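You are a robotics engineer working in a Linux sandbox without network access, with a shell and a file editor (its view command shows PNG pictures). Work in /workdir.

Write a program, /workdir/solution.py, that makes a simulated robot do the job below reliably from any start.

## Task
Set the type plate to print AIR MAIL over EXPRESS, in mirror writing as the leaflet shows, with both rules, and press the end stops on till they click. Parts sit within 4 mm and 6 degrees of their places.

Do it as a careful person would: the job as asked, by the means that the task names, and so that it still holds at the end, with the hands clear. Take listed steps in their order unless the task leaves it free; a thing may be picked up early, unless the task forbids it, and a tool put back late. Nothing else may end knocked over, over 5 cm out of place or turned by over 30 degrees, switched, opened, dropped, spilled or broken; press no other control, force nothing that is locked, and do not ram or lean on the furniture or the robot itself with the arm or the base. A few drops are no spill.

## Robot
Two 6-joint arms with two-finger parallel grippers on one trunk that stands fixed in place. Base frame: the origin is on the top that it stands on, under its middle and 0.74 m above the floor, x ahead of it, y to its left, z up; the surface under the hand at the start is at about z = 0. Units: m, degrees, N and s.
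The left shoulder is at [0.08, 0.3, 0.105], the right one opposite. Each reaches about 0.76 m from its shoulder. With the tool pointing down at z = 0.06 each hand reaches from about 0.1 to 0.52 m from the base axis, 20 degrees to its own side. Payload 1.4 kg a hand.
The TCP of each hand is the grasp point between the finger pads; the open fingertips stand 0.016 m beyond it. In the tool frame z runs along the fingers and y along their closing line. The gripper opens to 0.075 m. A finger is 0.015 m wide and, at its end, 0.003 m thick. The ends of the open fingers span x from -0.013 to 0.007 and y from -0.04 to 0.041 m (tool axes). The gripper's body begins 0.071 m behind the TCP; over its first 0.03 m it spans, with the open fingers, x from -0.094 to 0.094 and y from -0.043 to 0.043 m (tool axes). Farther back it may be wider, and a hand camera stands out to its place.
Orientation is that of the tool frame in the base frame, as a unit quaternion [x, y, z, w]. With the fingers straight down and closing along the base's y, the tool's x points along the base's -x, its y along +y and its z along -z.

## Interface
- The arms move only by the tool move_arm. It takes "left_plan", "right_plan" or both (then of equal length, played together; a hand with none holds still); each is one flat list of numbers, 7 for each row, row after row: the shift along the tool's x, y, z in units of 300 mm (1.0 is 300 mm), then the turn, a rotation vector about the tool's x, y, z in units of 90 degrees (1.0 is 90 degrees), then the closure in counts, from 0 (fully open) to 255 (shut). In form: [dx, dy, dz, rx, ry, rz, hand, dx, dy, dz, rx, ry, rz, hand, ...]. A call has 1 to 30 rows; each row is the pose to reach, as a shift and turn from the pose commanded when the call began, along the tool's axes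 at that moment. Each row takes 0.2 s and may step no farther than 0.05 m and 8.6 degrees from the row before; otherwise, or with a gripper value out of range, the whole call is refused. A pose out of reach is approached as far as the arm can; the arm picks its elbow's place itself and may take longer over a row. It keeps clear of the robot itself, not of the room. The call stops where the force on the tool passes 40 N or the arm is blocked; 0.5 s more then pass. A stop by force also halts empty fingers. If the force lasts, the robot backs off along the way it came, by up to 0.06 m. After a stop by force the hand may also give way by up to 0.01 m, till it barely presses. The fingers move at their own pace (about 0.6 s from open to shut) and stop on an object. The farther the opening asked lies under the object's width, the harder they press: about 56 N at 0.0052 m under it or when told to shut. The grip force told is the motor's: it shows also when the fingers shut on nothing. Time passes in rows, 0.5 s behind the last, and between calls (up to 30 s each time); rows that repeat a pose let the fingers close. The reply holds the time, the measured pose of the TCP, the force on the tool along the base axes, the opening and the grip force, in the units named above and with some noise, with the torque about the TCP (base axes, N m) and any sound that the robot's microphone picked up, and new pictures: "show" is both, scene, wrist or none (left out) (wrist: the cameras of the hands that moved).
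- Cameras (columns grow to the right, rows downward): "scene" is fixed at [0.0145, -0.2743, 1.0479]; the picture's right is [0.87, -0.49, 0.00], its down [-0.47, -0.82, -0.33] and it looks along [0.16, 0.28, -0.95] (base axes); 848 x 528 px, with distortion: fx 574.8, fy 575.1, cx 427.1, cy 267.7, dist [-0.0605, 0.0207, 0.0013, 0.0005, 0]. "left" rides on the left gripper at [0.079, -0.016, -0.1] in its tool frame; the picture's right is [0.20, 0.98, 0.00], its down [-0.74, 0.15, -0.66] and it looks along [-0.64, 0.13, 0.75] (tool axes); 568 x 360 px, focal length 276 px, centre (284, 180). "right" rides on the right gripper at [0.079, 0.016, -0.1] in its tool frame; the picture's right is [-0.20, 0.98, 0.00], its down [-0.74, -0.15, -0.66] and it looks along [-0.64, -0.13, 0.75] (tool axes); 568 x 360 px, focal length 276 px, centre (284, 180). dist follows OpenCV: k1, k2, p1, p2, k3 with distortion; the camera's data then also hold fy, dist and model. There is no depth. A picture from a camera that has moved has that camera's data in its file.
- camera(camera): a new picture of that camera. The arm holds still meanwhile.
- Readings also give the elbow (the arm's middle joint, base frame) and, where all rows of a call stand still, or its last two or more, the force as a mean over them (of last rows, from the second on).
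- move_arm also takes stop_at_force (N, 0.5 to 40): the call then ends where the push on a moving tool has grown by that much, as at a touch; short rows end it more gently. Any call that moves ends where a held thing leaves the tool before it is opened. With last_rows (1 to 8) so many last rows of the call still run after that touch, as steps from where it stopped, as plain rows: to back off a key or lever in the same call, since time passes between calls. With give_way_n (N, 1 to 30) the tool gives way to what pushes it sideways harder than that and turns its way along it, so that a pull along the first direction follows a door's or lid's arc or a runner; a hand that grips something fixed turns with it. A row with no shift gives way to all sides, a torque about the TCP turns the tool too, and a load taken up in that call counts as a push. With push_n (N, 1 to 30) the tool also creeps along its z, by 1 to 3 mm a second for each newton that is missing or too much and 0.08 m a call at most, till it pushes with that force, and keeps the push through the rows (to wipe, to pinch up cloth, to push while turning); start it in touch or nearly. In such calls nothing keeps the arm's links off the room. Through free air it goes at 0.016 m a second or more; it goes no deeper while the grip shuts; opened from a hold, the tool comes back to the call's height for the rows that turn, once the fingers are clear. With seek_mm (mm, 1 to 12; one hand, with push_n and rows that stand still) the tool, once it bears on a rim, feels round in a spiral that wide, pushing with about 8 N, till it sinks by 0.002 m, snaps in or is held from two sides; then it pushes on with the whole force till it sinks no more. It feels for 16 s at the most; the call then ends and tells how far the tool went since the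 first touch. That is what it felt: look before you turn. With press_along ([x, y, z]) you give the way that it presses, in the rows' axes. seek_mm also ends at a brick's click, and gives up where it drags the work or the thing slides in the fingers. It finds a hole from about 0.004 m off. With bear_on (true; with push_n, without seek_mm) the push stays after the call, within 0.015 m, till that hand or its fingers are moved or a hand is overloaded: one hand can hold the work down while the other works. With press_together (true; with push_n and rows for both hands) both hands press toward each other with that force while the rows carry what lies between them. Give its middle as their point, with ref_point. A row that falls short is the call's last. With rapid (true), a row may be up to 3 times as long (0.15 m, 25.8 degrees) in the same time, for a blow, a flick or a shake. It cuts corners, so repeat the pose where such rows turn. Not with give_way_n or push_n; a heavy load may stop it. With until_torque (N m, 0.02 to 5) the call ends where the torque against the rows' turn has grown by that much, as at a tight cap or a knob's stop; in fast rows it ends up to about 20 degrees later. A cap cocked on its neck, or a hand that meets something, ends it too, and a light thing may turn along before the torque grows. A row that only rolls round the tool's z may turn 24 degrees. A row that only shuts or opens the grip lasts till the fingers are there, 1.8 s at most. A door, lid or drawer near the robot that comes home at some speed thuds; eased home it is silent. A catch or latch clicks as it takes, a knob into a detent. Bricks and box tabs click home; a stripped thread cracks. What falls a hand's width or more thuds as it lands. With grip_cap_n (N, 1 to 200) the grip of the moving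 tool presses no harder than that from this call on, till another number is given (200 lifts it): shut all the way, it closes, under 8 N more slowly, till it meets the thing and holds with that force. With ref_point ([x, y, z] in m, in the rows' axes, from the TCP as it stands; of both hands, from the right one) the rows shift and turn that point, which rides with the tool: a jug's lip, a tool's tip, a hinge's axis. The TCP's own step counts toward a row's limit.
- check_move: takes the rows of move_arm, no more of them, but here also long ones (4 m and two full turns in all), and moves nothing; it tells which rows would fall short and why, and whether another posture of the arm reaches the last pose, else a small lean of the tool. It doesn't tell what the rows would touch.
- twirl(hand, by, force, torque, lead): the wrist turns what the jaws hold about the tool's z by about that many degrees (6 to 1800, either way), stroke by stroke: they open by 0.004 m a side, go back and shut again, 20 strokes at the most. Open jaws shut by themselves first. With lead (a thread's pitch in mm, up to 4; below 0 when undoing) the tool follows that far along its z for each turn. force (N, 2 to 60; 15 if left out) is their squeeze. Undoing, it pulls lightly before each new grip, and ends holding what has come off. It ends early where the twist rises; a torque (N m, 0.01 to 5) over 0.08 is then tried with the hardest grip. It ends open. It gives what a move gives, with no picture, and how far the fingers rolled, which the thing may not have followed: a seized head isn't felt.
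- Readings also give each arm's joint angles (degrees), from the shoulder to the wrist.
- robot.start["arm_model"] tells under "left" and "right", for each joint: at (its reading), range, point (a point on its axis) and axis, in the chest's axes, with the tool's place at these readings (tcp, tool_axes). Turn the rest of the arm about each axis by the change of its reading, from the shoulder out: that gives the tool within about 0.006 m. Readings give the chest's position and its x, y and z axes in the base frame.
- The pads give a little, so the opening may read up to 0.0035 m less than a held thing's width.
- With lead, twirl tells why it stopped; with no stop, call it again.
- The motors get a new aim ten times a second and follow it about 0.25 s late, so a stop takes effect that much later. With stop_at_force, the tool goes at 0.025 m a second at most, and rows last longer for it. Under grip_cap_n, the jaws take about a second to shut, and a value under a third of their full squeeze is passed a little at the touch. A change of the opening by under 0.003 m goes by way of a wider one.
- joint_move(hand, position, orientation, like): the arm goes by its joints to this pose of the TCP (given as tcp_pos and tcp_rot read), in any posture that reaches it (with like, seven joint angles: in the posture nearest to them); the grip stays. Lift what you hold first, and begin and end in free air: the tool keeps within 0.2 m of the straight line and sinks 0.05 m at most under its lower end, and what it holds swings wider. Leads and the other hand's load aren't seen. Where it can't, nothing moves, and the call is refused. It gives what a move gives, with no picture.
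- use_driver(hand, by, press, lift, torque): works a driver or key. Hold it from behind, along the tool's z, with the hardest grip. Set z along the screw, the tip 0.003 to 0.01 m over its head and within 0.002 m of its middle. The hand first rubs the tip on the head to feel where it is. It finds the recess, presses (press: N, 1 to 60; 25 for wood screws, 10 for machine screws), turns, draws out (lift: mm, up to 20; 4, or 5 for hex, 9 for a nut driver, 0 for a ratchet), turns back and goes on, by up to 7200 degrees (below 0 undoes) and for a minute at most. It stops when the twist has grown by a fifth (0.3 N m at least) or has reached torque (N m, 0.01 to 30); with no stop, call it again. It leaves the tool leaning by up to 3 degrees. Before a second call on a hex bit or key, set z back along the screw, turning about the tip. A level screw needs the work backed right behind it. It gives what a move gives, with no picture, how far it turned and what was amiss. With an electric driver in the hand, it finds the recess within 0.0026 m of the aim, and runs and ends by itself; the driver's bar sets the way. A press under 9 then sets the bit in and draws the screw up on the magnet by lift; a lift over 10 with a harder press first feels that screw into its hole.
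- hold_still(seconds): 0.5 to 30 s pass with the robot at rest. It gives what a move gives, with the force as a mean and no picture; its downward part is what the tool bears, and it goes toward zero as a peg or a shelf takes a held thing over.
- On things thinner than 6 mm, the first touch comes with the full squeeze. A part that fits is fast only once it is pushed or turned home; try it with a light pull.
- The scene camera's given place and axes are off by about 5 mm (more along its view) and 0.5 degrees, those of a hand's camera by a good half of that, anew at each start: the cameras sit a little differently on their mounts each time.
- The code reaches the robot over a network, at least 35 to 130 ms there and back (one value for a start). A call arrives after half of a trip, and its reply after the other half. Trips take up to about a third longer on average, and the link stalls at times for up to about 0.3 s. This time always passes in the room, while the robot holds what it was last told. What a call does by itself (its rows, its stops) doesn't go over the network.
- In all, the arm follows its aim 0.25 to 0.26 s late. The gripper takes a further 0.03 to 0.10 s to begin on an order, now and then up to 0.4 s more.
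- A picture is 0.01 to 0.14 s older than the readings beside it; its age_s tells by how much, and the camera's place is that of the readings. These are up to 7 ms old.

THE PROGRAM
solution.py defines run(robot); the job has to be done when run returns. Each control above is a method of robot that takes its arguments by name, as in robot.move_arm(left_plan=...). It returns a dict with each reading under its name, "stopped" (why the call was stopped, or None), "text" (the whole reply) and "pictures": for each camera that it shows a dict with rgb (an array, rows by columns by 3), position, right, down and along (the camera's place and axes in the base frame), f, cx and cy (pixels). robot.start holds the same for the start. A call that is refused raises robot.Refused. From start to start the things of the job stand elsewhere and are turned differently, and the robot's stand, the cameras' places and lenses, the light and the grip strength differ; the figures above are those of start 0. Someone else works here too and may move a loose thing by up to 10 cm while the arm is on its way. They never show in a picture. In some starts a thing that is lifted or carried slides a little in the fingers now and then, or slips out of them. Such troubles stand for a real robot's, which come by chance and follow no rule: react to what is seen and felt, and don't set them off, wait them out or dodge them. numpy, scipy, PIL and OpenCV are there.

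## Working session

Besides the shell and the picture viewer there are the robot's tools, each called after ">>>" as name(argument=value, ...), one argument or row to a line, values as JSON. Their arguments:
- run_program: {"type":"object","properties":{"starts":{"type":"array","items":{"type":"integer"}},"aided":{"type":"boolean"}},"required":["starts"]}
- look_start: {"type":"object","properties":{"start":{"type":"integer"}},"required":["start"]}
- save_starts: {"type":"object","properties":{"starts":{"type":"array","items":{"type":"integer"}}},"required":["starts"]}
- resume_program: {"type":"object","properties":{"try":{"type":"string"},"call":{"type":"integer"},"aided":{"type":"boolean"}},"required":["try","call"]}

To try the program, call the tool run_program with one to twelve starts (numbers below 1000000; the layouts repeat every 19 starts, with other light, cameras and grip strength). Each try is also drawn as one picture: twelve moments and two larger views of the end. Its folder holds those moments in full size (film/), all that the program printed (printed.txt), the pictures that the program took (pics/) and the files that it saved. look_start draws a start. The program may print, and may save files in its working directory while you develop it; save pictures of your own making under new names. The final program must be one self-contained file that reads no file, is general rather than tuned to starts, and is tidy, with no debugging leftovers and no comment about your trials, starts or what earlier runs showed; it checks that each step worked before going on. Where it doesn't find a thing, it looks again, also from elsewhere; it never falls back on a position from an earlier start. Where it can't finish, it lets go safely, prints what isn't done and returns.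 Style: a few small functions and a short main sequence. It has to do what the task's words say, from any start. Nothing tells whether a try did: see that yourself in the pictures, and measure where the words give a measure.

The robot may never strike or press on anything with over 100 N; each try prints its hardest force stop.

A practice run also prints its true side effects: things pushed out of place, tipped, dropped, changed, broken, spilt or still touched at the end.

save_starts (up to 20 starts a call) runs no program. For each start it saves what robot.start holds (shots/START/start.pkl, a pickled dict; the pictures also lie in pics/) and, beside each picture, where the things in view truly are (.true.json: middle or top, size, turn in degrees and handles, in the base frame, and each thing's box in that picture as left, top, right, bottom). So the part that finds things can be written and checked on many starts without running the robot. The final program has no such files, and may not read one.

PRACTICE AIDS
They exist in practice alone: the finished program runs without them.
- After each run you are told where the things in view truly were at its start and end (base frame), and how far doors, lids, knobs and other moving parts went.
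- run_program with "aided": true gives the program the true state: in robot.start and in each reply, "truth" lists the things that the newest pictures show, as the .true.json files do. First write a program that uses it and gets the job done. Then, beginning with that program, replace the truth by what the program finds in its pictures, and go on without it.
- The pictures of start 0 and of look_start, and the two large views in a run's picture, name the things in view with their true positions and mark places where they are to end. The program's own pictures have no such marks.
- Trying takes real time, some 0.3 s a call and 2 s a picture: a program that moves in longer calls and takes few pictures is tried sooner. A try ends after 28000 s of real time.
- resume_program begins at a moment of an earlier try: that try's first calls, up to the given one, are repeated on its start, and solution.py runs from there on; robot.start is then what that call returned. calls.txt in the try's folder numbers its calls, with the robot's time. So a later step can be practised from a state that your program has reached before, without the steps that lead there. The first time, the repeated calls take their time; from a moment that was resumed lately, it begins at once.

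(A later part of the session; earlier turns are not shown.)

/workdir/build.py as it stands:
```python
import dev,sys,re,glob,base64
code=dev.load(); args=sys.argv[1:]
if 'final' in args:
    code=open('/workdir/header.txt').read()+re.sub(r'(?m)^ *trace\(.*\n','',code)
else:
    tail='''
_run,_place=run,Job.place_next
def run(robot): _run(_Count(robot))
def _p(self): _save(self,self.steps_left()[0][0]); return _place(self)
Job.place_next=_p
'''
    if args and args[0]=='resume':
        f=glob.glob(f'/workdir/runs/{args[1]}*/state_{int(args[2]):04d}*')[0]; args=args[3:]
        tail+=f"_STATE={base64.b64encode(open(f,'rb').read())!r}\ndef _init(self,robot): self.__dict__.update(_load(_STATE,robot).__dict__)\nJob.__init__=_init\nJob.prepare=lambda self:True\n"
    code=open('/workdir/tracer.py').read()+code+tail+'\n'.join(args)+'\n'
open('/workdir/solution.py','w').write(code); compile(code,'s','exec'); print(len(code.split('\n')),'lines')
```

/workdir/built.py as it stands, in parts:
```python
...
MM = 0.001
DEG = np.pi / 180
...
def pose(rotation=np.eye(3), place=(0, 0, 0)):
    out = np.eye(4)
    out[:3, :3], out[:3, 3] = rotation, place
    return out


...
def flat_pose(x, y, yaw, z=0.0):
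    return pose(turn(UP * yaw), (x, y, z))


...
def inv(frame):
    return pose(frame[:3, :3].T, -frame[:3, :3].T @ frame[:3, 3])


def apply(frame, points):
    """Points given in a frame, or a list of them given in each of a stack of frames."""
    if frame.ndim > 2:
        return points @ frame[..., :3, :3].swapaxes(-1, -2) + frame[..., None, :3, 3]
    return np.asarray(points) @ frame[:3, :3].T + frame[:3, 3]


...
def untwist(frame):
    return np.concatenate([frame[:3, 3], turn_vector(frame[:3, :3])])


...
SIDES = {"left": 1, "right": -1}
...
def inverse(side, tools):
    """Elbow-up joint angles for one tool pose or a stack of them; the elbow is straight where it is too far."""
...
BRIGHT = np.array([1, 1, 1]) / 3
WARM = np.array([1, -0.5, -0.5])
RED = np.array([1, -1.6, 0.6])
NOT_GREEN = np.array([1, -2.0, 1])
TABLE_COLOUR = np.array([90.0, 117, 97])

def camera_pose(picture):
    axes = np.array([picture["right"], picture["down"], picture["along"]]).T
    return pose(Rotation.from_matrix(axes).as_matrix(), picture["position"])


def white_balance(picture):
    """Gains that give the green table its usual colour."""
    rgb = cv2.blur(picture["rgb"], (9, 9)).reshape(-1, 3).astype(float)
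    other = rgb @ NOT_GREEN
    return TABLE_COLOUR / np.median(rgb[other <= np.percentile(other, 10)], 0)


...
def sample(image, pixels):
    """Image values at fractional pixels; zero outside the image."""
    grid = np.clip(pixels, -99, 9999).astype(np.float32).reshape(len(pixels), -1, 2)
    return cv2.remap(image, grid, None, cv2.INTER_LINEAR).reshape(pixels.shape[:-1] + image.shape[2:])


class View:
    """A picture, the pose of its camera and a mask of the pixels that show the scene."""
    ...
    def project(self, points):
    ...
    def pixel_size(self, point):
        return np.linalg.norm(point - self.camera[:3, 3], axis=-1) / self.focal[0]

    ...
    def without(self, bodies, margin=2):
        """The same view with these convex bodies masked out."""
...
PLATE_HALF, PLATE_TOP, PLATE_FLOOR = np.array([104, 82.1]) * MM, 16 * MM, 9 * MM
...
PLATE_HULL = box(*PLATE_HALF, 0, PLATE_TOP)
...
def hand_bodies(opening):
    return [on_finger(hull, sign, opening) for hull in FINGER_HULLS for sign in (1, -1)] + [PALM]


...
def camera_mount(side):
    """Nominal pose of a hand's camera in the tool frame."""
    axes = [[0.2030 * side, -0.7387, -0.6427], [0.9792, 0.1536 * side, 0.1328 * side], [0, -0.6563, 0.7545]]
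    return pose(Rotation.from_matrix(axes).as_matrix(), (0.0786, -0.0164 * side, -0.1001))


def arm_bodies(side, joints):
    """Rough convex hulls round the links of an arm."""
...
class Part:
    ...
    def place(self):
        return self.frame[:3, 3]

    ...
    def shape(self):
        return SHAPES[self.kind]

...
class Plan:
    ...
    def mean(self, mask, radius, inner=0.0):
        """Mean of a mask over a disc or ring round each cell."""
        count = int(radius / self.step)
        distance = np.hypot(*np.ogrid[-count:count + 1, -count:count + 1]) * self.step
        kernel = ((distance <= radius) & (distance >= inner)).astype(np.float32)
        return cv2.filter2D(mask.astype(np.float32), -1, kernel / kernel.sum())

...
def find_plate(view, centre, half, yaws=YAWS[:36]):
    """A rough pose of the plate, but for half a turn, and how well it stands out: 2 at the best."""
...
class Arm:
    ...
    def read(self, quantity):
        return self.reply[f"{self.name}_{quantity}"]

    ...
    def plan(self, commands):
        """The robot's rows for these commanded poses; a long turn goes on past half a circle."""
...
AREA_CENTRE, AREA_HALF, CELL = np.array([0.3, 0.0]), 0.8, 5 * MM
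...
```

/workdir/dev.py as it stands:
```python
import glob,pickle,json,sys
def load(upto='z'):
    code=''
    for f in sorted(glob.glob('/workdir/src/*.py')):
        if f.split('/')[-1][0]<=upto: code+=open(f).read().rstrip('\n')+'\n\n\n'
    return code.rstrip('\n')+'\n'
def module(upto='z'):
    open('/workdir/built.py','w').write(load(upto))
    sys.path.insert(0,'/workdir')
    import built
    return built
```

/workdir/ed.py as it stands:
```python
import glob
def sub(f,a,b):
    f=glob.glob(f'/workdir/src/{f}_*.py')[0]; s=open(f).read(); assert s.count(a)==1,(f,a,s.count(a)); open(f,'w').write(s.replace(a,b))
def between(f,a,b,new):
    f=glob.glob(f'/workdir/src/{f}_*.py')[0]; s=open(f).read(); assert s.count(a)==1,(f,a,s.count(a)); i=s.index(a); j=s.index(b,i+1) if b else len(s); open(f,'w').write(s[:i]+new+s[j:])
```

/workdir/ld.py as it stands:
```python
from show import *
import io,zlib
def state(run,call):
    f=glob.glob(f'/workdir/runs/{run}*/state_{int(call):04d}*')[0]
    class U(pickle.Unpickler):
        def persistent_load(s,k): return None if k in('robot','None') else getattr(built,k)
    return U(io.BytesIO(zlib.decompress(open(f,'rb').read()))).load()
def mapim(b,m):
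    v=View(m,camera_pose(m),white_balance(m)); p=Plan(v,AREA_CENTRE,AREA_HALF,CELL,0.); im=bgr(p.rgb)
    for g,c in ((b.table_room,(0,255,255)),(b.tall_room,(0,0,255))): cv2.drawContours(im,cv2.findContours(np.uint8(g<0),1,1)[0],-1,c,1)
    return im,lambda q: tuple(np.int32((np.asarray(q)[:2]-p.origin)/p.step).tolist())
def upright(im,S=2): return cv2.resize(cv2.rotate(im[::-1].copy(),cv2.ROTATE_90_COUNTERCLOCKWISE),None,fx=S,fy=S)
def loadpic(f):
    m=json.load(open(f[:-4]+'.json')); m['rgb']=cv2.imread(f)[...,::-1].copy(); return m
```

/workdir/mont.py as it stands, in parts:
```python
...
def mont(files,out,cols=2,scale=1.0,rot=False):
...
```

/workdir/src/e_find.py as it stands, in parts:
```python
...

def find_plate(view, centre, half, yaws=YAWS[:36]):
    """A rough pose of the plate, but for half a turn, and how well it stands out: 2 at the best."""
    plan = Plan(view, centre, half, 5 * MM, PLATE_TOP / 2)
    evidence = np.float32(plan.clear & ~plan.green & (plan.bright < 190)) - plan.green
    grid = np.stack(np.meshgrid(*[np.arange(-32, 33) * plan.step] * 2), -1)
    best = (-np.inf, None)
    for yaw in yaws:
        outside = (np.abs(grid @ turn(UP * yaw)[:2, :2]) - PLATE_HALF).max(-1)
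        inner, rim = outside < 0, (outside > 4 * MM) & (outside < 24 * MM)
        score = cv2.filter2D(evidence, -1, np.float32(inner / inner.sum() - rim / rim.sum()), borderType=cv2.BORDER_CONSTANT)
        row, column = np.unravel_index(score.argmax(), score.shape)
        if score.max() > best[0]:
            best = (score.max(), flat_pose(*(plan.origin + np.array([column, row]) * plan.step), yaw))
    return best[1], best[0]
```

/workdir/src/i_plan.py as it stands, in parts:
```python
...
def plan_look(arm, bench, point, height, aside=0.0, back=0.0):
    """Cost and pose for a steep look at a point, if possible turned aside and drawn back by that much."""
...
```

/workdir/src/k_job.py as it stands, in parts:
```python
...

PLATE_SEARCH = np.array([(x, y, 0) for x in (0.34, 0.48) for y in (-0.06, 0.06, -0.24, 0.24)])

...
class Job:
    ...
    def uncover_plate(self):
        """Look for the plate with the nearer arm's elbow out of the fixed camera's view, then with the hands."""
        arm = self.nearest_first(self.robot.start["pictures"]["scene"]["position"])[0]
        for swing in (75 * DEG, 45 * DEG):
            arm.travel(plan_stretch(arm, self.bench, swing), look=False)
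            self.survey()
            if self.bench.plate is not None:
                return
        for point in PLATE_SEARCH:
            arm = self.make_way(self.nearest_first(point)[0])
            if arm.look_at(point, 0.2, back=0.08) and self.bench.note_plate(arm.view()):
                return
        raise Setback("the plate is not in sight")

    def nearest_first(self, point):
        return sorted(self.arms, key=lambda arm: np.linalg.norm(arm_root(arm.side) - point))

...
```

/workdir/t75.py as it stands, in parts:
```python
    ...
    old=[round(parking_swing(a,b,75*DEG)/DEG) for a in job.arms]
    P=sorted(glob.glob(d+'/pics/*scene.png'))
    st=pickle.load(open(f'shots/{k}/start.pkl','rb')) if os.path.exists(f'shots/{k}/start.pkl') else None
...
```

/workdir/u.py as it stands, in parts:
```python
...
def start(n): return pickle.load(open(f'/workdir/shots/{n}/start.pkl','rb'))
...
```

```bash
cd /workdir; python3 occ2.py | head -20; cat > scan.py <<'E'
from ld import *
plates={}
for d in sorted(glob.glob('shots/2???')):
    s=int(d.split('/')[1]); st=pickle.load(open(d+'/start.pkl','rb'))
    m=st['pictures']['scene']
    if 'rgb' not in m: m=loadpic(d+'/pics/000_scene.png')
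    class R: start=st
    for n in ('left','right','scene'):
        if 'rgb' not in st['pictures'][n]: st['pictures'][n]=loadpic(d+f'/pics/000_{n}.png')
    job=Job(R); b=job.bench
    T=json.load(open(d+'/pics/000_scene.true.json'))['things']
    blocks=[t for t in T if 'block' in t['name']]
    hit=sum(any(np.linalg.norm(p.place[:2]-t['centre'][:2])<.025 for p in b.parts) for t in blocks)
    v=View(m,camera_pose(m),white_balance(m))
    mounts=[np.linalg.norm(untwist(inv(camera_mount(a.side))@a.mount)[:3])/MM for a in job.arms]
    pl=[t for t in T if 'plate' in t['name']]
    err=np.linalg.norm(b.plate[:2,3]-pl[0]['centre'][:2])/MM if b.plate is not None and pl else -1
    odd=m['position'][2]<.95 or abs(m['position'][1])>.7 or m['position'][0]<-.15 or m['position'][0]>.6
    flag=odd or min(mounts)==0 or err>14 or hit<len(blocks)-4
    if flag: print(s,s%19,np.round(m['position'],2),'blocks',hit,len(blocks),'parts',len(b.parts),'plate',round(err,1),'mount',np.round(mounts,1),'px',round(float(v.pixel_size(np.array([.36,0,0]))/MM),1),flush=True)
E
python3 scan.py; python3 build.py "_nplate=Bench.note_plate" "Bench.note_plate=lambda self,view: (not view.lens.any()) and _nplate(self,view)"
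```

```text
[(75, 0.225, -25), (0, 0.225, -25), (35, 0.225, -25), (75, 0.3, -10), (75, 0.36, 0), (75, 0.42, 0), (45, 0.36, 0), (110, 0.225, -25), (-50, 0.225, -25)]
0 2033 [-0.19 -0.62  0.74] [0.01 0.14 0.1  0.49 1.   1.   1.   0.07 0.2 ]
1 400 [-0.28 -0.75  1.11] [0.66 0.26 0.41 0.81 1.   1.   1.   0.7  0.54]
2 2 [-0.01  0.96  1.03] [0.94 0.05 0.32 0.88 1.   1.   0.75 0.99 0.59]
2 401 [-0.14 -0.42  0.93] [0.9  0.96 0.98 1.   1.   1.   1.   0.8  0.36]
2 2092 [-0.13 -0.4   0.95] [0.95 1.   1.   1.   1.   1.   1.   0.86 0.4 ]
4 2075 [-0.15 -0.59  0.82] [0.3  0.26 0.24 0.81 1.   1.   1.   0.32 0.22]
8 2022 [-0.11 -0.51  0.87] [0.89 0.48 0.76 0.98 1.   1.   1.   0.82 0.45]
183
[ 75. -24.  31.  58.  -0.   0.]
[  0. -24.  31.  58.   0.  -0.]
[ 35. -24.  31.  58.   0.  -0.]
[75.  7.  3. 70.  0. -0.]
[ 75.  31. -29.  88.   0.  -0.]
[ 75.  58. -76. 108.   0.  -0.]
[ 45.  31. -29.  88.   0.   0.]
[110. -24.  31.  58.   0.  -0.]
[-50. -24.  31.  58.  -0.   0.]
2001 6 [ 0.01 -0.5   1.45] blocks 14 15 parts 20 plate 17.4 mount [4.6 2.5] px 2.4
2008 13 [-0.19 -0.11  1.41] blocks 13 14 parts 16 plate 7.7 mount [1.9 1.9] px 2.3
2022 8 [-0.11 -0.51  0.87] blocks 11 15 parts 16 plate -1 mount [5.1 3.5] px 2.1
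2026 12 [-0.08 -0.    0.63] blocks 14 15 parts 19 plate 2.5 mount [3.8 1.3] px 1.9
2027 13 [-0.21 -0.25  1.4 ] blocks 14 15 parts 17 plate 9.3 mount [7.1 6.4] px 2.3
2033 0 [-0.19 -0.62  0.74] blocks 12 14 parts 15 plate -1 mount [3.1 3.4] px 1.8
2037 4 [0.08 0.06 1.1 ] blocks 8 13 parts 14 plate 4.4 mount [3.5 3.4] px 2.3
2040 7 [0.07 0.1  1.03] blocks 10 15 parts 14 plate 12.9 mount [4.7 2.9] px 1.7
2046 13 [-0.09 -0.46  1.4 ] blocks 15 15 parts 20 plate 417.1 mount [3.4 1.3] px 2.8
2071 0 [0.1  0.01 1.1 ] blocks 10 15 parts 15 plate 3.6 mount [4.  4.2] px 1.7
2075 4 [-0.15 -0.59  0.82] blocks 8 15 parts 17 plate -1 mount [2.4 0.6] px 2.0
2076 5 [0.11 0.11 1.1 ] blocks 15 15 parts 20 plate 18.8 mount [6.5 1.1] px 2.0
2077 6 [ 0.11 -0.51  1.1 ] blocks 15 15 parts 21 plate 20.0 mount [6.5 1. ] px 2.0
2082 11 [-0.14  0.05  0.89] blocks 12 15 parts 15 plate 10.0 mount [5.9 7. ] px 1.8
2084 13 [-0.02 -0.43  1.43] blocks 15 15 parts 19 plate 421.8 mount [3.6 2.6] px 2.9
2091 1 [0.08 0.18 1.05] blocks 13 14 parts 18 plate 14.7 mount [3.8 2.9] px 1.8
2092 2 [-0.13 -0.4   0.95] blocks 11 14 parts 16 plate 7.4 mount [5.  1.6] px 1.7
2094 4 [0.03 0.05 1.09] blocks 8 13 parts 14 plate 4.9 mount [3.8 1.6] px 2.1
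2098 8 [0.03 0.13 1.01] blocks 14 15 parts 19 plate 15.6 mount [1.6 3.8] px 2.1
2135 lines
```

>>> run_program(
  starts=[400,2009],
)

```text
start 400: the program ran to its end; ended at 2250 s after 798 calls; force stops 0; side effects: none; picture: runs/072_start400/film.png
truly, at the start (base frame, m): type plate middle [0.36, -0.05, 0.011], turned -90.0 degrees; letter a type block middle [0.234, -0.144, 0.012], turned -150.0 degrees; letter i type block middle [0.18, -0.416, 0.012], turned 12.0 degrees; letter r type block middle [0.261, 0.191, 0.012], turned 121.0 degrees; blank type block middle [0.349, -0.333, 0.01], turned 176.0 degrees; letter m type block middle [0.212, 0.22, 0.012], turned -163.0 degrees; letter a type block middle [0.562, -0.031, 0.012], turned 160.0 degrees; letter i type block middle [0.55, -0.136, 0.012], turned 131.0 degrees; letter l type block middle [0.236, 0.094, 0.012], turned -74.0 degrees; letter e type block middle [0.245, -0.332, 0.012], turned -2.0 degrees; letter x type block middle [0.387, 0.217, 0.012], turned -36.0 degrees; letter p type block middle [0.539, -0.292, 0.012], turned 53.0 degrees; letter r type block middle [0.506, 0.309, 0.012], turned -163.0 degrees; letter e type block middle [0.468, 0.216, 0.012], turned -178.0 degrees; letter s type block middle [0.439, -0.265, 0.012], turned -168.0 degrees; letter s type block middle [0.307, -0.391, 0.012], turned 118.0 degrees
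truly, at the end (base frame, m): type plate middle [0.36, -0.05, 0.011], turned -90.0 degrees; letter i type block middle [0.18, -0.416, 0.012], turned 12.0 degrees; letter r type block middle [0.261, 0.191, 0.012], turned 121.0 degrees; blank type block middle [0.349, -0.333, 0.01], turned 176.0 degrees; letter m type block middle [0.212, 0.22, 0.012], turned -163.0 degrees; letter a type block middle [0.562, -0.031, 0.012], turned 160.0 degrees; letter i type block middle [0.55, -0.136, 0.012], turned 131.0 degrees; letter l type block middle [0.236, 0.094, 0.012], turned -74.0 degrees; letter x type block middle [0.387, 0.217, 0.012], turned -36.0 degrees; letter p type block middle [0.539, -0.292, 0.012], turned 53.0 degrees; letter r type block middle [0.506, 0.309, 0.012], turned -163.0 degrees; letter e type block middle [0.468, 0.216, 0.012], turned -178.0 degrees; letter s type block middle [0.439, -0.265, 0.012], turned -168.0 degrees; letter s type block middle [0.307, -0.391, 0.012], turned 118.0 degrees; type rule middle [0.514, 0.099, 0.012], turned -96.0 degrees; type rule middle [0.47, -0.402, 0.012], turned 114.0 degrees
Setback: the plate is not in sight.
Setback: the plate is not in sight.
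Setback: the plate is not in sight.
Setback: the plate is not in sight.
Setback: the plate is not in sight.
Setback: the plate is not in sight.
Setback: the plate is not in sight.
Setback: the plate is not in sight.
Setback: the plate is not in sight.
Setback: the plate is not in sight.
Setback: the plate is not in sight.
Setback: the plate is not in sight.
Setback: the plate is not in sight.
Setback: the plate is not in sight.
Setback: the plate is not in sight.
Setback: the plate is not in sight.
Setback: the plate is not in sight.
Setback: the plate is not in sight.
Setback: the plate is not in sight.
Setback: the plate is not in sight.
Setback: the plate is not in sight.
Setback: the plate is not in sight.
Setback: the plate is not in sight.
Setback: the plate is not in sight.
Not set: A, I, R, blank, M, A, I, L, E, X, P, R, E, S, S, rule, rule, stop, stop

start 2009: the program ran to its end; ended at 989 s after 574 calls; force stops 0; side effects: none; picture: runs/072_start2009/film.png
truly, at the start (base frame, m): type plate middle [0.431, -0.205, 0.011], turned -45.0 degrees; letter a type block middle [0.181, 0.06, 0.012], turned -79.0 degrees; letter i type block middle [0.491, -0.092, 0.012], turned -167.0 degrees; letter r type block middle [0.326, -0.33, 0.012], turned 43.0 degrees; blank type block middle [0.666, -0.178, 0.01], turned -58.0 degrees; letter m type block middle [0.254, -0.266, 0.012], turned 127.0 degrees; letter a type block middle [0.16, -0.089, 0.012], turned 42.0 degrees; letter i type block middle [0.553, -0.126, 0.012], turned 120.0 degrees; letter l type block middle [0.353, -0.062, 0.012], turned -41.0 degrees; letter e type block middle [0.542, -0.308, 0.012], turned 41.0 degrees; letter x type block middle [0.296,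 0.075, 0.012], turned -111.0 degrees; letter p type block middle [0.6, -0.171, 0.012], turned -139.0 degrees; letter r type block middle [0.196, -0.019, 0.012], turned 23.0 degrees; letter e type block middle [0.336, 0.028, 0.012], turned 10.0 degrees; letter s type block middle [0.652, -0.473, 0.012], turned 57.0 degrees; letter s type block middle [0.532, -0.029, 0.012], turned 115.0 degrees
truly, at the end (base frame, m): type plate middle [0.431, -0.205, 0.011], turned -45.0 degrees; letter a type block middle [0.438, -0.174, 0.021], turned -45.0 degrees; letter i type block middle [0.494, -0.231, 0.021], turned 135.0 degrees; letter r type block middle [0.48, -0.216, 0.021], turned -45.0 degrees; blank type block middle [0.466, -0.202, 0.019], turned 135.0 degrees; letter m type block middle [0.452, -0.188, 0.021], turned -45.0 degrees; letter a type block middle [0.508, -0.245, 0.021], turned -45.0 degrees; letter i type block middle [0.423, -0.16, 0.021], turned 135.0 degrees; letter l type block middle [0.409, -0.146, 0.021], turned -45.0 degrees; letter e type block middle [0.408, -0.218, 0.021], turned -45.0 degrees; letter x type block middle [0.45, -0.26, 0.021], turned 135.0 degrees; letter p type block middle [0.436, -0.246, 0.021], turned -45.0 degrees; letter r type block middle [0.422, -0.232, 0.021], turned -45.0 degrees; letter e type block middle [0.464, -0.275, 0.021], turned -45.0 degrees; letter s type block middle [0.379, -0.19, 0.021], turned -45.0 degrees; letter s type block middle [0.394, -0.204, 0.021], turned -45.0 degrees
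Setback: the part lies otherwise.
Setback: the part lies otherwise.
The plate is set.
```

```bash
cd /workdir; ls runs/072_start400/pics/*.png | head -24 | xargs -n1 basename | tr '\n' ' '; python3 - <<'E'
from ld import *
F=[f for f in sorted(glob.glob('runs/072_start400/pics/*.png')) if 'scene' not in f][2:10]
ims=[]
for f in F:
    m=loadpic(f); n='left' if 'left' in f else 'right'
    g=white_balance(loadpic(f'runs/072_start400/pics/000_{n}.png'))
    tool=camera_pose(m)@inv(camera_mount(SIDES[n]))
    v=View(m,camera_pose(m),g).without([apply(tool,b) for b in hand_bodies(.075)],3)
    P,s=find_plate(v,AREA_CENTRE,.55); print(f[-14:],round(s,2),P[:2,3].round(3))
    ims.append(cv2.resize(cv2.imread(f),None,fx=.7,fy=.7))
for s in (2046,2084):
    st=pickle.load(open(f'shots/{s}/start.pkl','rb'))
    class R: start=st
    for n in ('left','right','scene'): st['pictures'][n]=loadpic(f'shots/{s}/pics/000_{n}.png')
    job=Job(R); m=st['pictures']['scene']; v=View(m,camera_pose(m),white_balance(m)); im=cv2.imread(f'shots/{s}/pics/000_scene.png')
    print(s,find_plate(v.without([body for arm in job.arms for body in arm_bodies(arm.side, arm.joints)]),AREA_CENTRE,.55)[1],job.bench.plate[:2,3])
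    cv2.polylines(im,[cv2.convexHull(np.int32(v.project(apply(job.bench.plate,PLATE_HULL))))],True,(0,0,255))
    cv2.imwrite(f'v/f{s}.png',im)
mont(ims,'v/m.png',4)
a=cv2.imread('v/m.png'); b=np.hstack([cv2.imread(f'v/f{s}.png') for s in (2046,2084)]); b=cv2.resize(b,(a.shape[1],int(b.shape[0]*a.shape[1]/b.shape[1])))
cv2.imwrite('v/m.png',np.vstack([a,b]))
E
```

```text
000_left.png 000_right.png 000_scene.png 006_scene.png 012_scene.png 014_scene.png 017_scene.png 018_right.png 023_left.png 028_right.png 032_left.png 036_right.png 041_left.png 046_right.png 050_left.png 055_scene.png 058_scene.png 059_scene.png 061_scene.png 063_scene.png 064_right.png 068_left.png 072_right.png 076_left.png /018_right.png 1.46 [ 0.34 -0.07]
s/023_left.png 1.32 [ 0.4  -0.15]
/028_right.png 1.22 [ 0.65 -0.3 ]
s/032_left.png 1.19 [0.76 0.21]
/036_right.png 1.19 [ 0.35 -0.04]
s/041_left.png 0.94 [ 0.38 -0.1 ]
/046_right.png 1.22 [ 0.67 -0.3 ]
s/050_left.png 1.25 [0.74 0.21]
2046 1.7055583 [ 0.68 -0.42]
2084 1.6350374 [ 0.7 -0.4]
```

View /workdir/v/m.png

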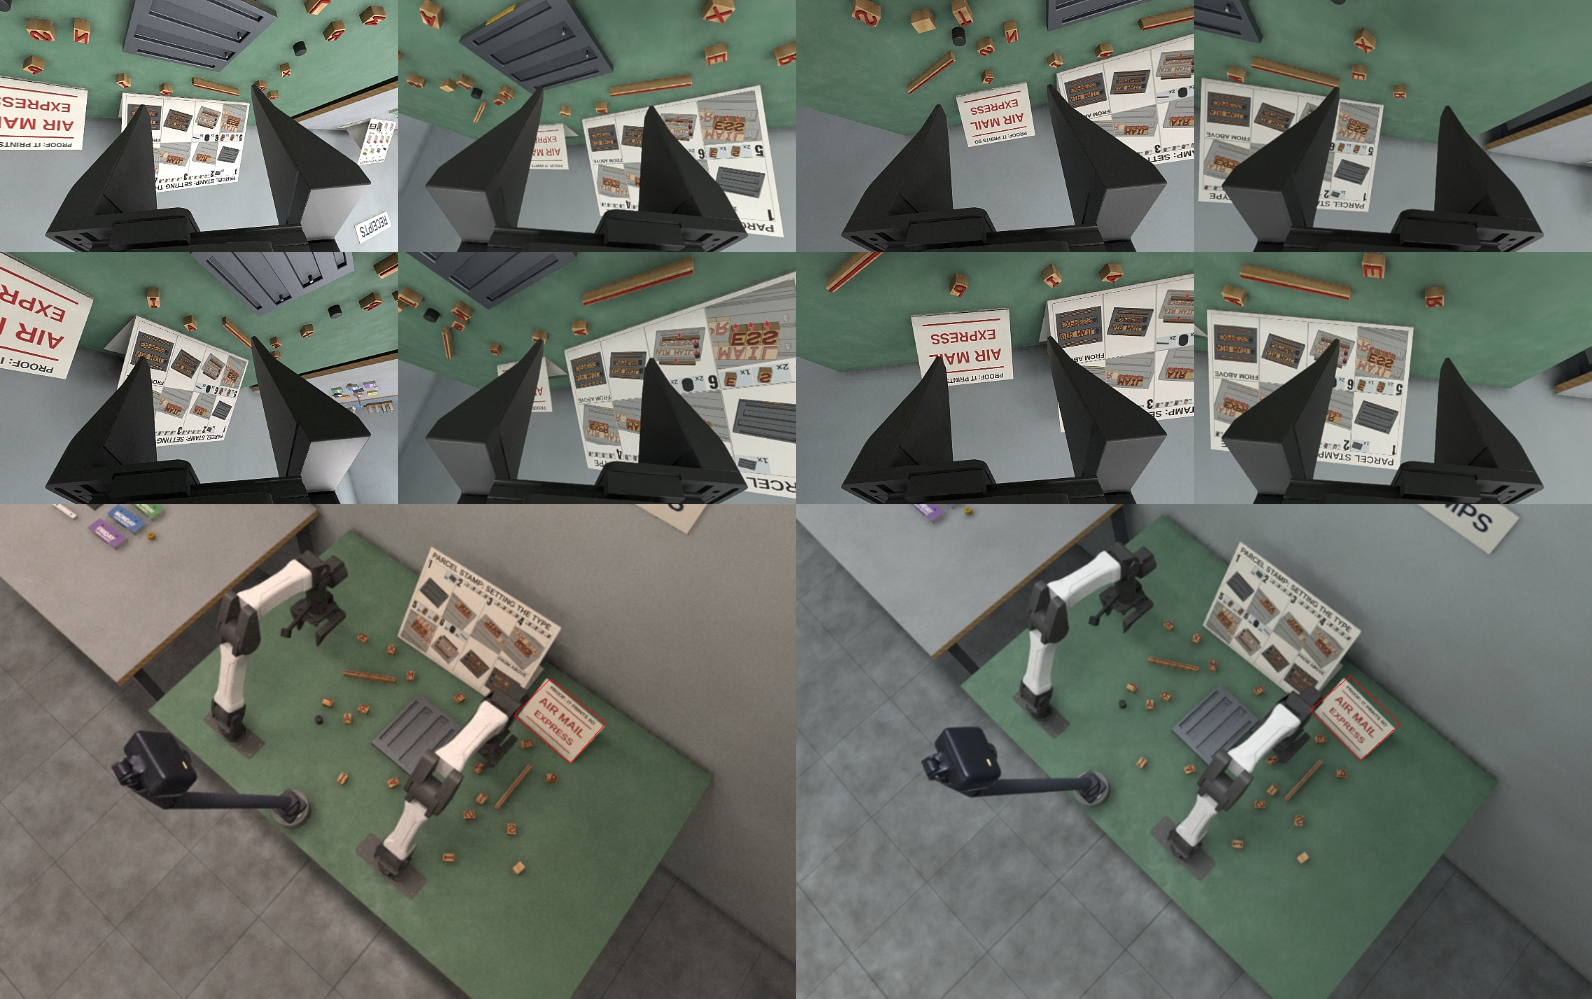

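```bash
cd /workdir; cat > scan2.py <<'E'
from ld import *
out=[]
for d in sorted(glob.glob('shots/*')):
    s=int(d.split('/')[1]); st=pickle.load(open(d+'/start.pkl','rb')); m=loadpic(d+'/pics/000_scene.png')
    B=[]
    for n,side in SIDES.items():
        J=inverse(side,pose(Rotation.from_quat(st[n+'_tcp_rot']).as_matrix(),st[n+'_tcp_pos'])); B+=arm_bodies(side,J)
    v=View(m,camera_pose(m),white_balance(m)).without(B)
    pl=[t for t in json.load(open(d+'/pics/000_scene.true.json'))['things'] if 'plate' in t['name']]
    if not pl: continue
    F=flat_pose(*pl[0]['centre'][:2],pl[0]['yaw']*DEG)
    g=np.stack(np.meshgrid(*np.linspace(-PLATE_HALF+.02,PLATE_HALF-.02,31).T,[0.02]),-1).reshape(-1,3)
    px=v.project(apply(F,g)); c=sample(v.clear,px)>.99; rgb=sample(v.rgb,px)[c]
    if len(rgb)<50: continue
    br=rgb@BRIGHT
    # best other candidate
    v2=v.without([apply(F,PLATE_HULL)]); G,sc=find_plate(v2,AREA_CENTRE,.55)
    px=v.project(apply(G,g)); r2=sample(v.rgb,px); b2=r2@BRIGHT
    out.append([s,np.median(br),np.percentile(br,90),np.median((rgb[:,2]-rgb[:,0])/br),sc,np.median(b2),np.median((r2[:,2]-r2[:,0])/(b2+1)),*G[:2,3]])
out=np.array(out); np.set_printoptions(suppress=True,precision=2,linewidth=150)
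print(len(out)); print(np.percentile(out[:,1:4],[0,5,50,95,100],axis=0)); print(out[np.argsort(-out[:,4])][:14]); print(out[np.argsort(-out[:,2])][:5])
E
python3 scan2.py
```

```text
125
[[ 65.48  72.49   0.06]
 [ 78.4   88.85   0.08]
 [ 98.02 109.06   0.09]
 [122.49 136.52   0.1 ]
 [134.03 148.62   0.11]]
[[2099.    100.11  111.72    0.09    1.9   181.67   -0.12    0.7    -0.01]
 [   9.    113.7   128.69    0.09    1.88  172.25   -0.11    0.7    -0.03]
 [2061.    100.91  109.08    0.1     1.88  155.08   -0.11    0.7    -0.01]
 [2023.    100.47  115.16    0.08    1.86  155.58   -0.11    0.7    -0.02]
 [2080.    109.36  122.37    0.09    1.85  176.82   -0.11    0.7    -0.01]
 [2042.    122.89  136.71    0.07    1.83  179.47   -0.13    0.7    -0.03]
 [2045.    107.37  119.69    0.08    1.83  153.61   -0.12    0.71   -0.21]
 [  54.    107.59  123.44    0.07    1.82  142.16   -0.12    0.72    0.39]
 [2030.    119.03  135.77    0.09    1.81  163.26   -0.12    0.71    0.4 ]
 [2007.     87.5    98.26    0.1     1.77  150.61   -0.13    0.7    -0.23]
 [2046.     95.15  108.04    0.09    1.71  168.75   -0.11    0.69   -0.42]
 [2068.    100.    115.72    0.09    1.7   162.32   -0.13    0.73    0.4 ]
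 [2083.    100.37  111.5     0.1     1.64  162.1    -0.12    0.68   -0.21]
 [2049.     93.03  108.22    0.09    1.64  142.23   -0.12    0.72    0.41]]
[[  17.    134.03  148.62    0.08    1.21  151.01   -0.09    0.71   -0.32]
 [2060.    128.03  145.73    0.07    1.18  158.11   -0.09    0.7    -0.32]
 [2031.    132.1   145.12    0.08    1.46  147.45   -0.1     0.69   -0.33]
 [2059.    132.04  145.02    0.06    1.09  148.13   -0.1     0.7    -0.33]
 [2012.    124.55  139.2     0.08    1.39  120.79   -0.09    0.7    -0.32]]
```

```bash
cd /workdir; python3 - <<'E'
from ed import *
sub('e','''    evidence = np.float32(plan.clear & ~plan.green & (plan.bright < 190)) - plan.green
''','''    paper = (plan.bright > 190) | (plan.rgb @ CREAM > 0.03 * plan.bright + 2) & ~plan.warm
    evidence = np.float32(plan.clear & ~plan.green & ~paper) - plan.green
''')
sub('c','''RED = np.array([1, -1.6, 0.6])
''','''RED = np.array([1, -1.6, 0.6])
CREAM = np.array([1, 0, -1.0])
''')
E
python3 build.py; python3 scan2.py | head -12
cat > scan3.py <<'E'
from ld import *
src=open('src_bak8/e_find.py').read(); ns=dict(vars(built)); exec(src[src.index('def find_plate'):],ns); old=ns['find_plate']
rows=[]
for d in sorted(glob.glob('runs/06[0-4]*')+glob.glob('runs/05[5-9]*')):
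    S=sorted(glob.glob(d+'/pics/*scene.png'),key=lambda p:int(p.split('/')[-1].split('_')[0]))
    if len(S)<4 or 'start400' in d: continue
    r=[]
    for f in (S[2],S[-1]):
        m=loadpic(f); v=View(m,camera_pose(m),white_balance(m))
        (A,a),(B,b)=old(v,AREA_CENTRE,.55),find_plate(v,AREA_CENTRE,.55); r+=[a,b,np.linalg.norm(A[:2,3]-B[:2,3])/MM]
    rows.append(r)
    if min(r[1],r[4])<1.7 or max(r[2],r[5])>8: print(d,np.round(r,2))
print(len(rows)); print(np.percentile(rows,[0,10,50,100],axis=0).round(2))
E
python3 scan3.py
```

```text
2136 lines
125
[[ 65.48  72.49   0.06]
 [ 78.4   88.85   0.08]
 [ 98.02 109.06   0.09]
 [122.49 136.52   0.1 ]
 [134.03 148.62   0.11]]
[[2099.    100.11  111.72    0.09    1.2   181.67   -0.12    0.7    -0.01]
 [2061.    100.91  109.08    0.1     1.19  155.08   -0.11    0.7    -0.01]
 [2080.    109.36  122.37    0.09    1.17  176.82   -0.11    0.7    -0.01]
 [   9.    113.7   128.69    0.09    1.16  172.25   -0.11    0.7    -0.03]
 [2042.    122.89  136.71    0.07    1.15  179.47   -0.13    0.7    -0.03]
 [2023.    100.47  115.16    0.08    1.13  155.58   -0.11    0.7    -0.02]
runs/064_start401 [1.68 1.69 0.   1.69 1.62 0.  ]
34
[[1.68 1.69 0.   1.69 1.62 0.  ]
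 [1.95 1.94 0.   1.94 1.84 0.  ]
 [1.99 1.99 0.   2.   1.89 0.  ]
 [2.   2.   7.07 2.   1.98 7.07]]
```

```bash
cd /workdir; cat > aim.py <<'E'
from ld import *
jobs=[]
for s in (0,1,6,9,11,12,13,15,16,17):
    st=pickle.load(open(f'shots/{s}/start.pkl','rb'))
    for n in ('left','right','scene'): st['pictures'][n]=loadpic(f'shots/{s}/pics/000_{n}.png')
    class R: start=st
    job=Job(R); pl=[t for t in json.load(open(f'shots/{s}/pics/000_scene.true.json'))['things'] if 'plate' in t['name']][0]
    job.bench.plate=None
    jobs.append((s,job,flat_pose(*pl['centre'][:2],pl['yaw']*DEG),st['pictures']['left']))
gi=np.stack(np.meshgrid(*np.linspace(-PLATE_HALF-.024,PLATE_HALF+.024,27).T,[0.01]),-1).reshape(-1,3)
out=(np.abs(gi[:,:2])-PLATE_HALF).max(1)
for h,back,xs,ys in [(.2,.08,(.34,.48),(-.06,.06,-.24,.24)),(.2,.18,(.34,.48),(-.06,.06,-.24,.24)),(.16,.13,(.34,.48),(-.06,.06,-.24,.24)),(.16,.18,(.34,.48),(-.06,.06,-.24,.24)),(.2,.18,(.34,.24,.44),(-.07,.07,-.22,.22)),(.16,.13,(.34,.24,.44),(-.07,.07,-.22,.22))]:
    res=[]
    for s,job,F,m in jobs:
        sc=[]
        for p in [np.array((x,y,0)) for x in xs for y in ys]:
            arm=job.nearest_first(p)[0]; c,tool=plan_look(arm,job.bench,p,h,0,back)
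            if c>=3: continue
            v=View(m,tool@arm.mount).without([apply(tool,b) for b in hand_bodies(.075)],3)
            ok=sample(v.clear,v.project(apply(F,gi)))>.99; sc.append(ok[out<0].mean()+ok[out>.004].mean())
        res.append(max(sc))
    print(h,back,xs,np.round(res,2))
E
python3 aim.py
```

```text
0.2 0.08 (0.34, 0.48) [1.17 1.64 1.73 1.98 1.77 1.7  1.83 1.97 2.   1.05]
0.2 0.18 (0.34, 0.48) [1.85 2.   1.98 1.91 2.   1.97 2.   1.92 1.98 1.46]
0.16 0.13 (0.34, 0.48) [1.71 1.78 1.94 1.91 1.92 1.76 1.82 1.92 1.73 1.58]
0.16 0.18 (0.34, 0.48) [1.64 1.62 1.94 1.91 1.92 1.61 1.75 1.92 1.79 1.63]
0.2 0.18 (0.34, 0.24, 0.44) [1.98 2.   2.   1.88 2.   2.   2.   1.89 1.98 1.92]
0.16 0.13 (0.34, 0.24, 0.44) [1.88 1.88 1.98 1.91 1.94 1.85 1.84 1.93 1.77 1.8 ]
```

```bash
cd /workdir; python3 - <<'E'
from ed import *
sub('k','for x in (0.34, 0.48) for y in (-0.06, 0.06, -0.24, 0.24)','for x in (0.34, 0.24, 0.44) for y in (-0.07, 0.07, -0.22, 0.22)')
sub('k','0.2, back=0.08)','0.2, back=0.18)')
E
python3 build.py "_nplate=Bench.note_plate" "Bench.note_plate=lambda self,view: (not (view.lens.any() and view.camera[1,3]<-.7)) and _nplate(self,view)"
```

```text
2137 lines
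```

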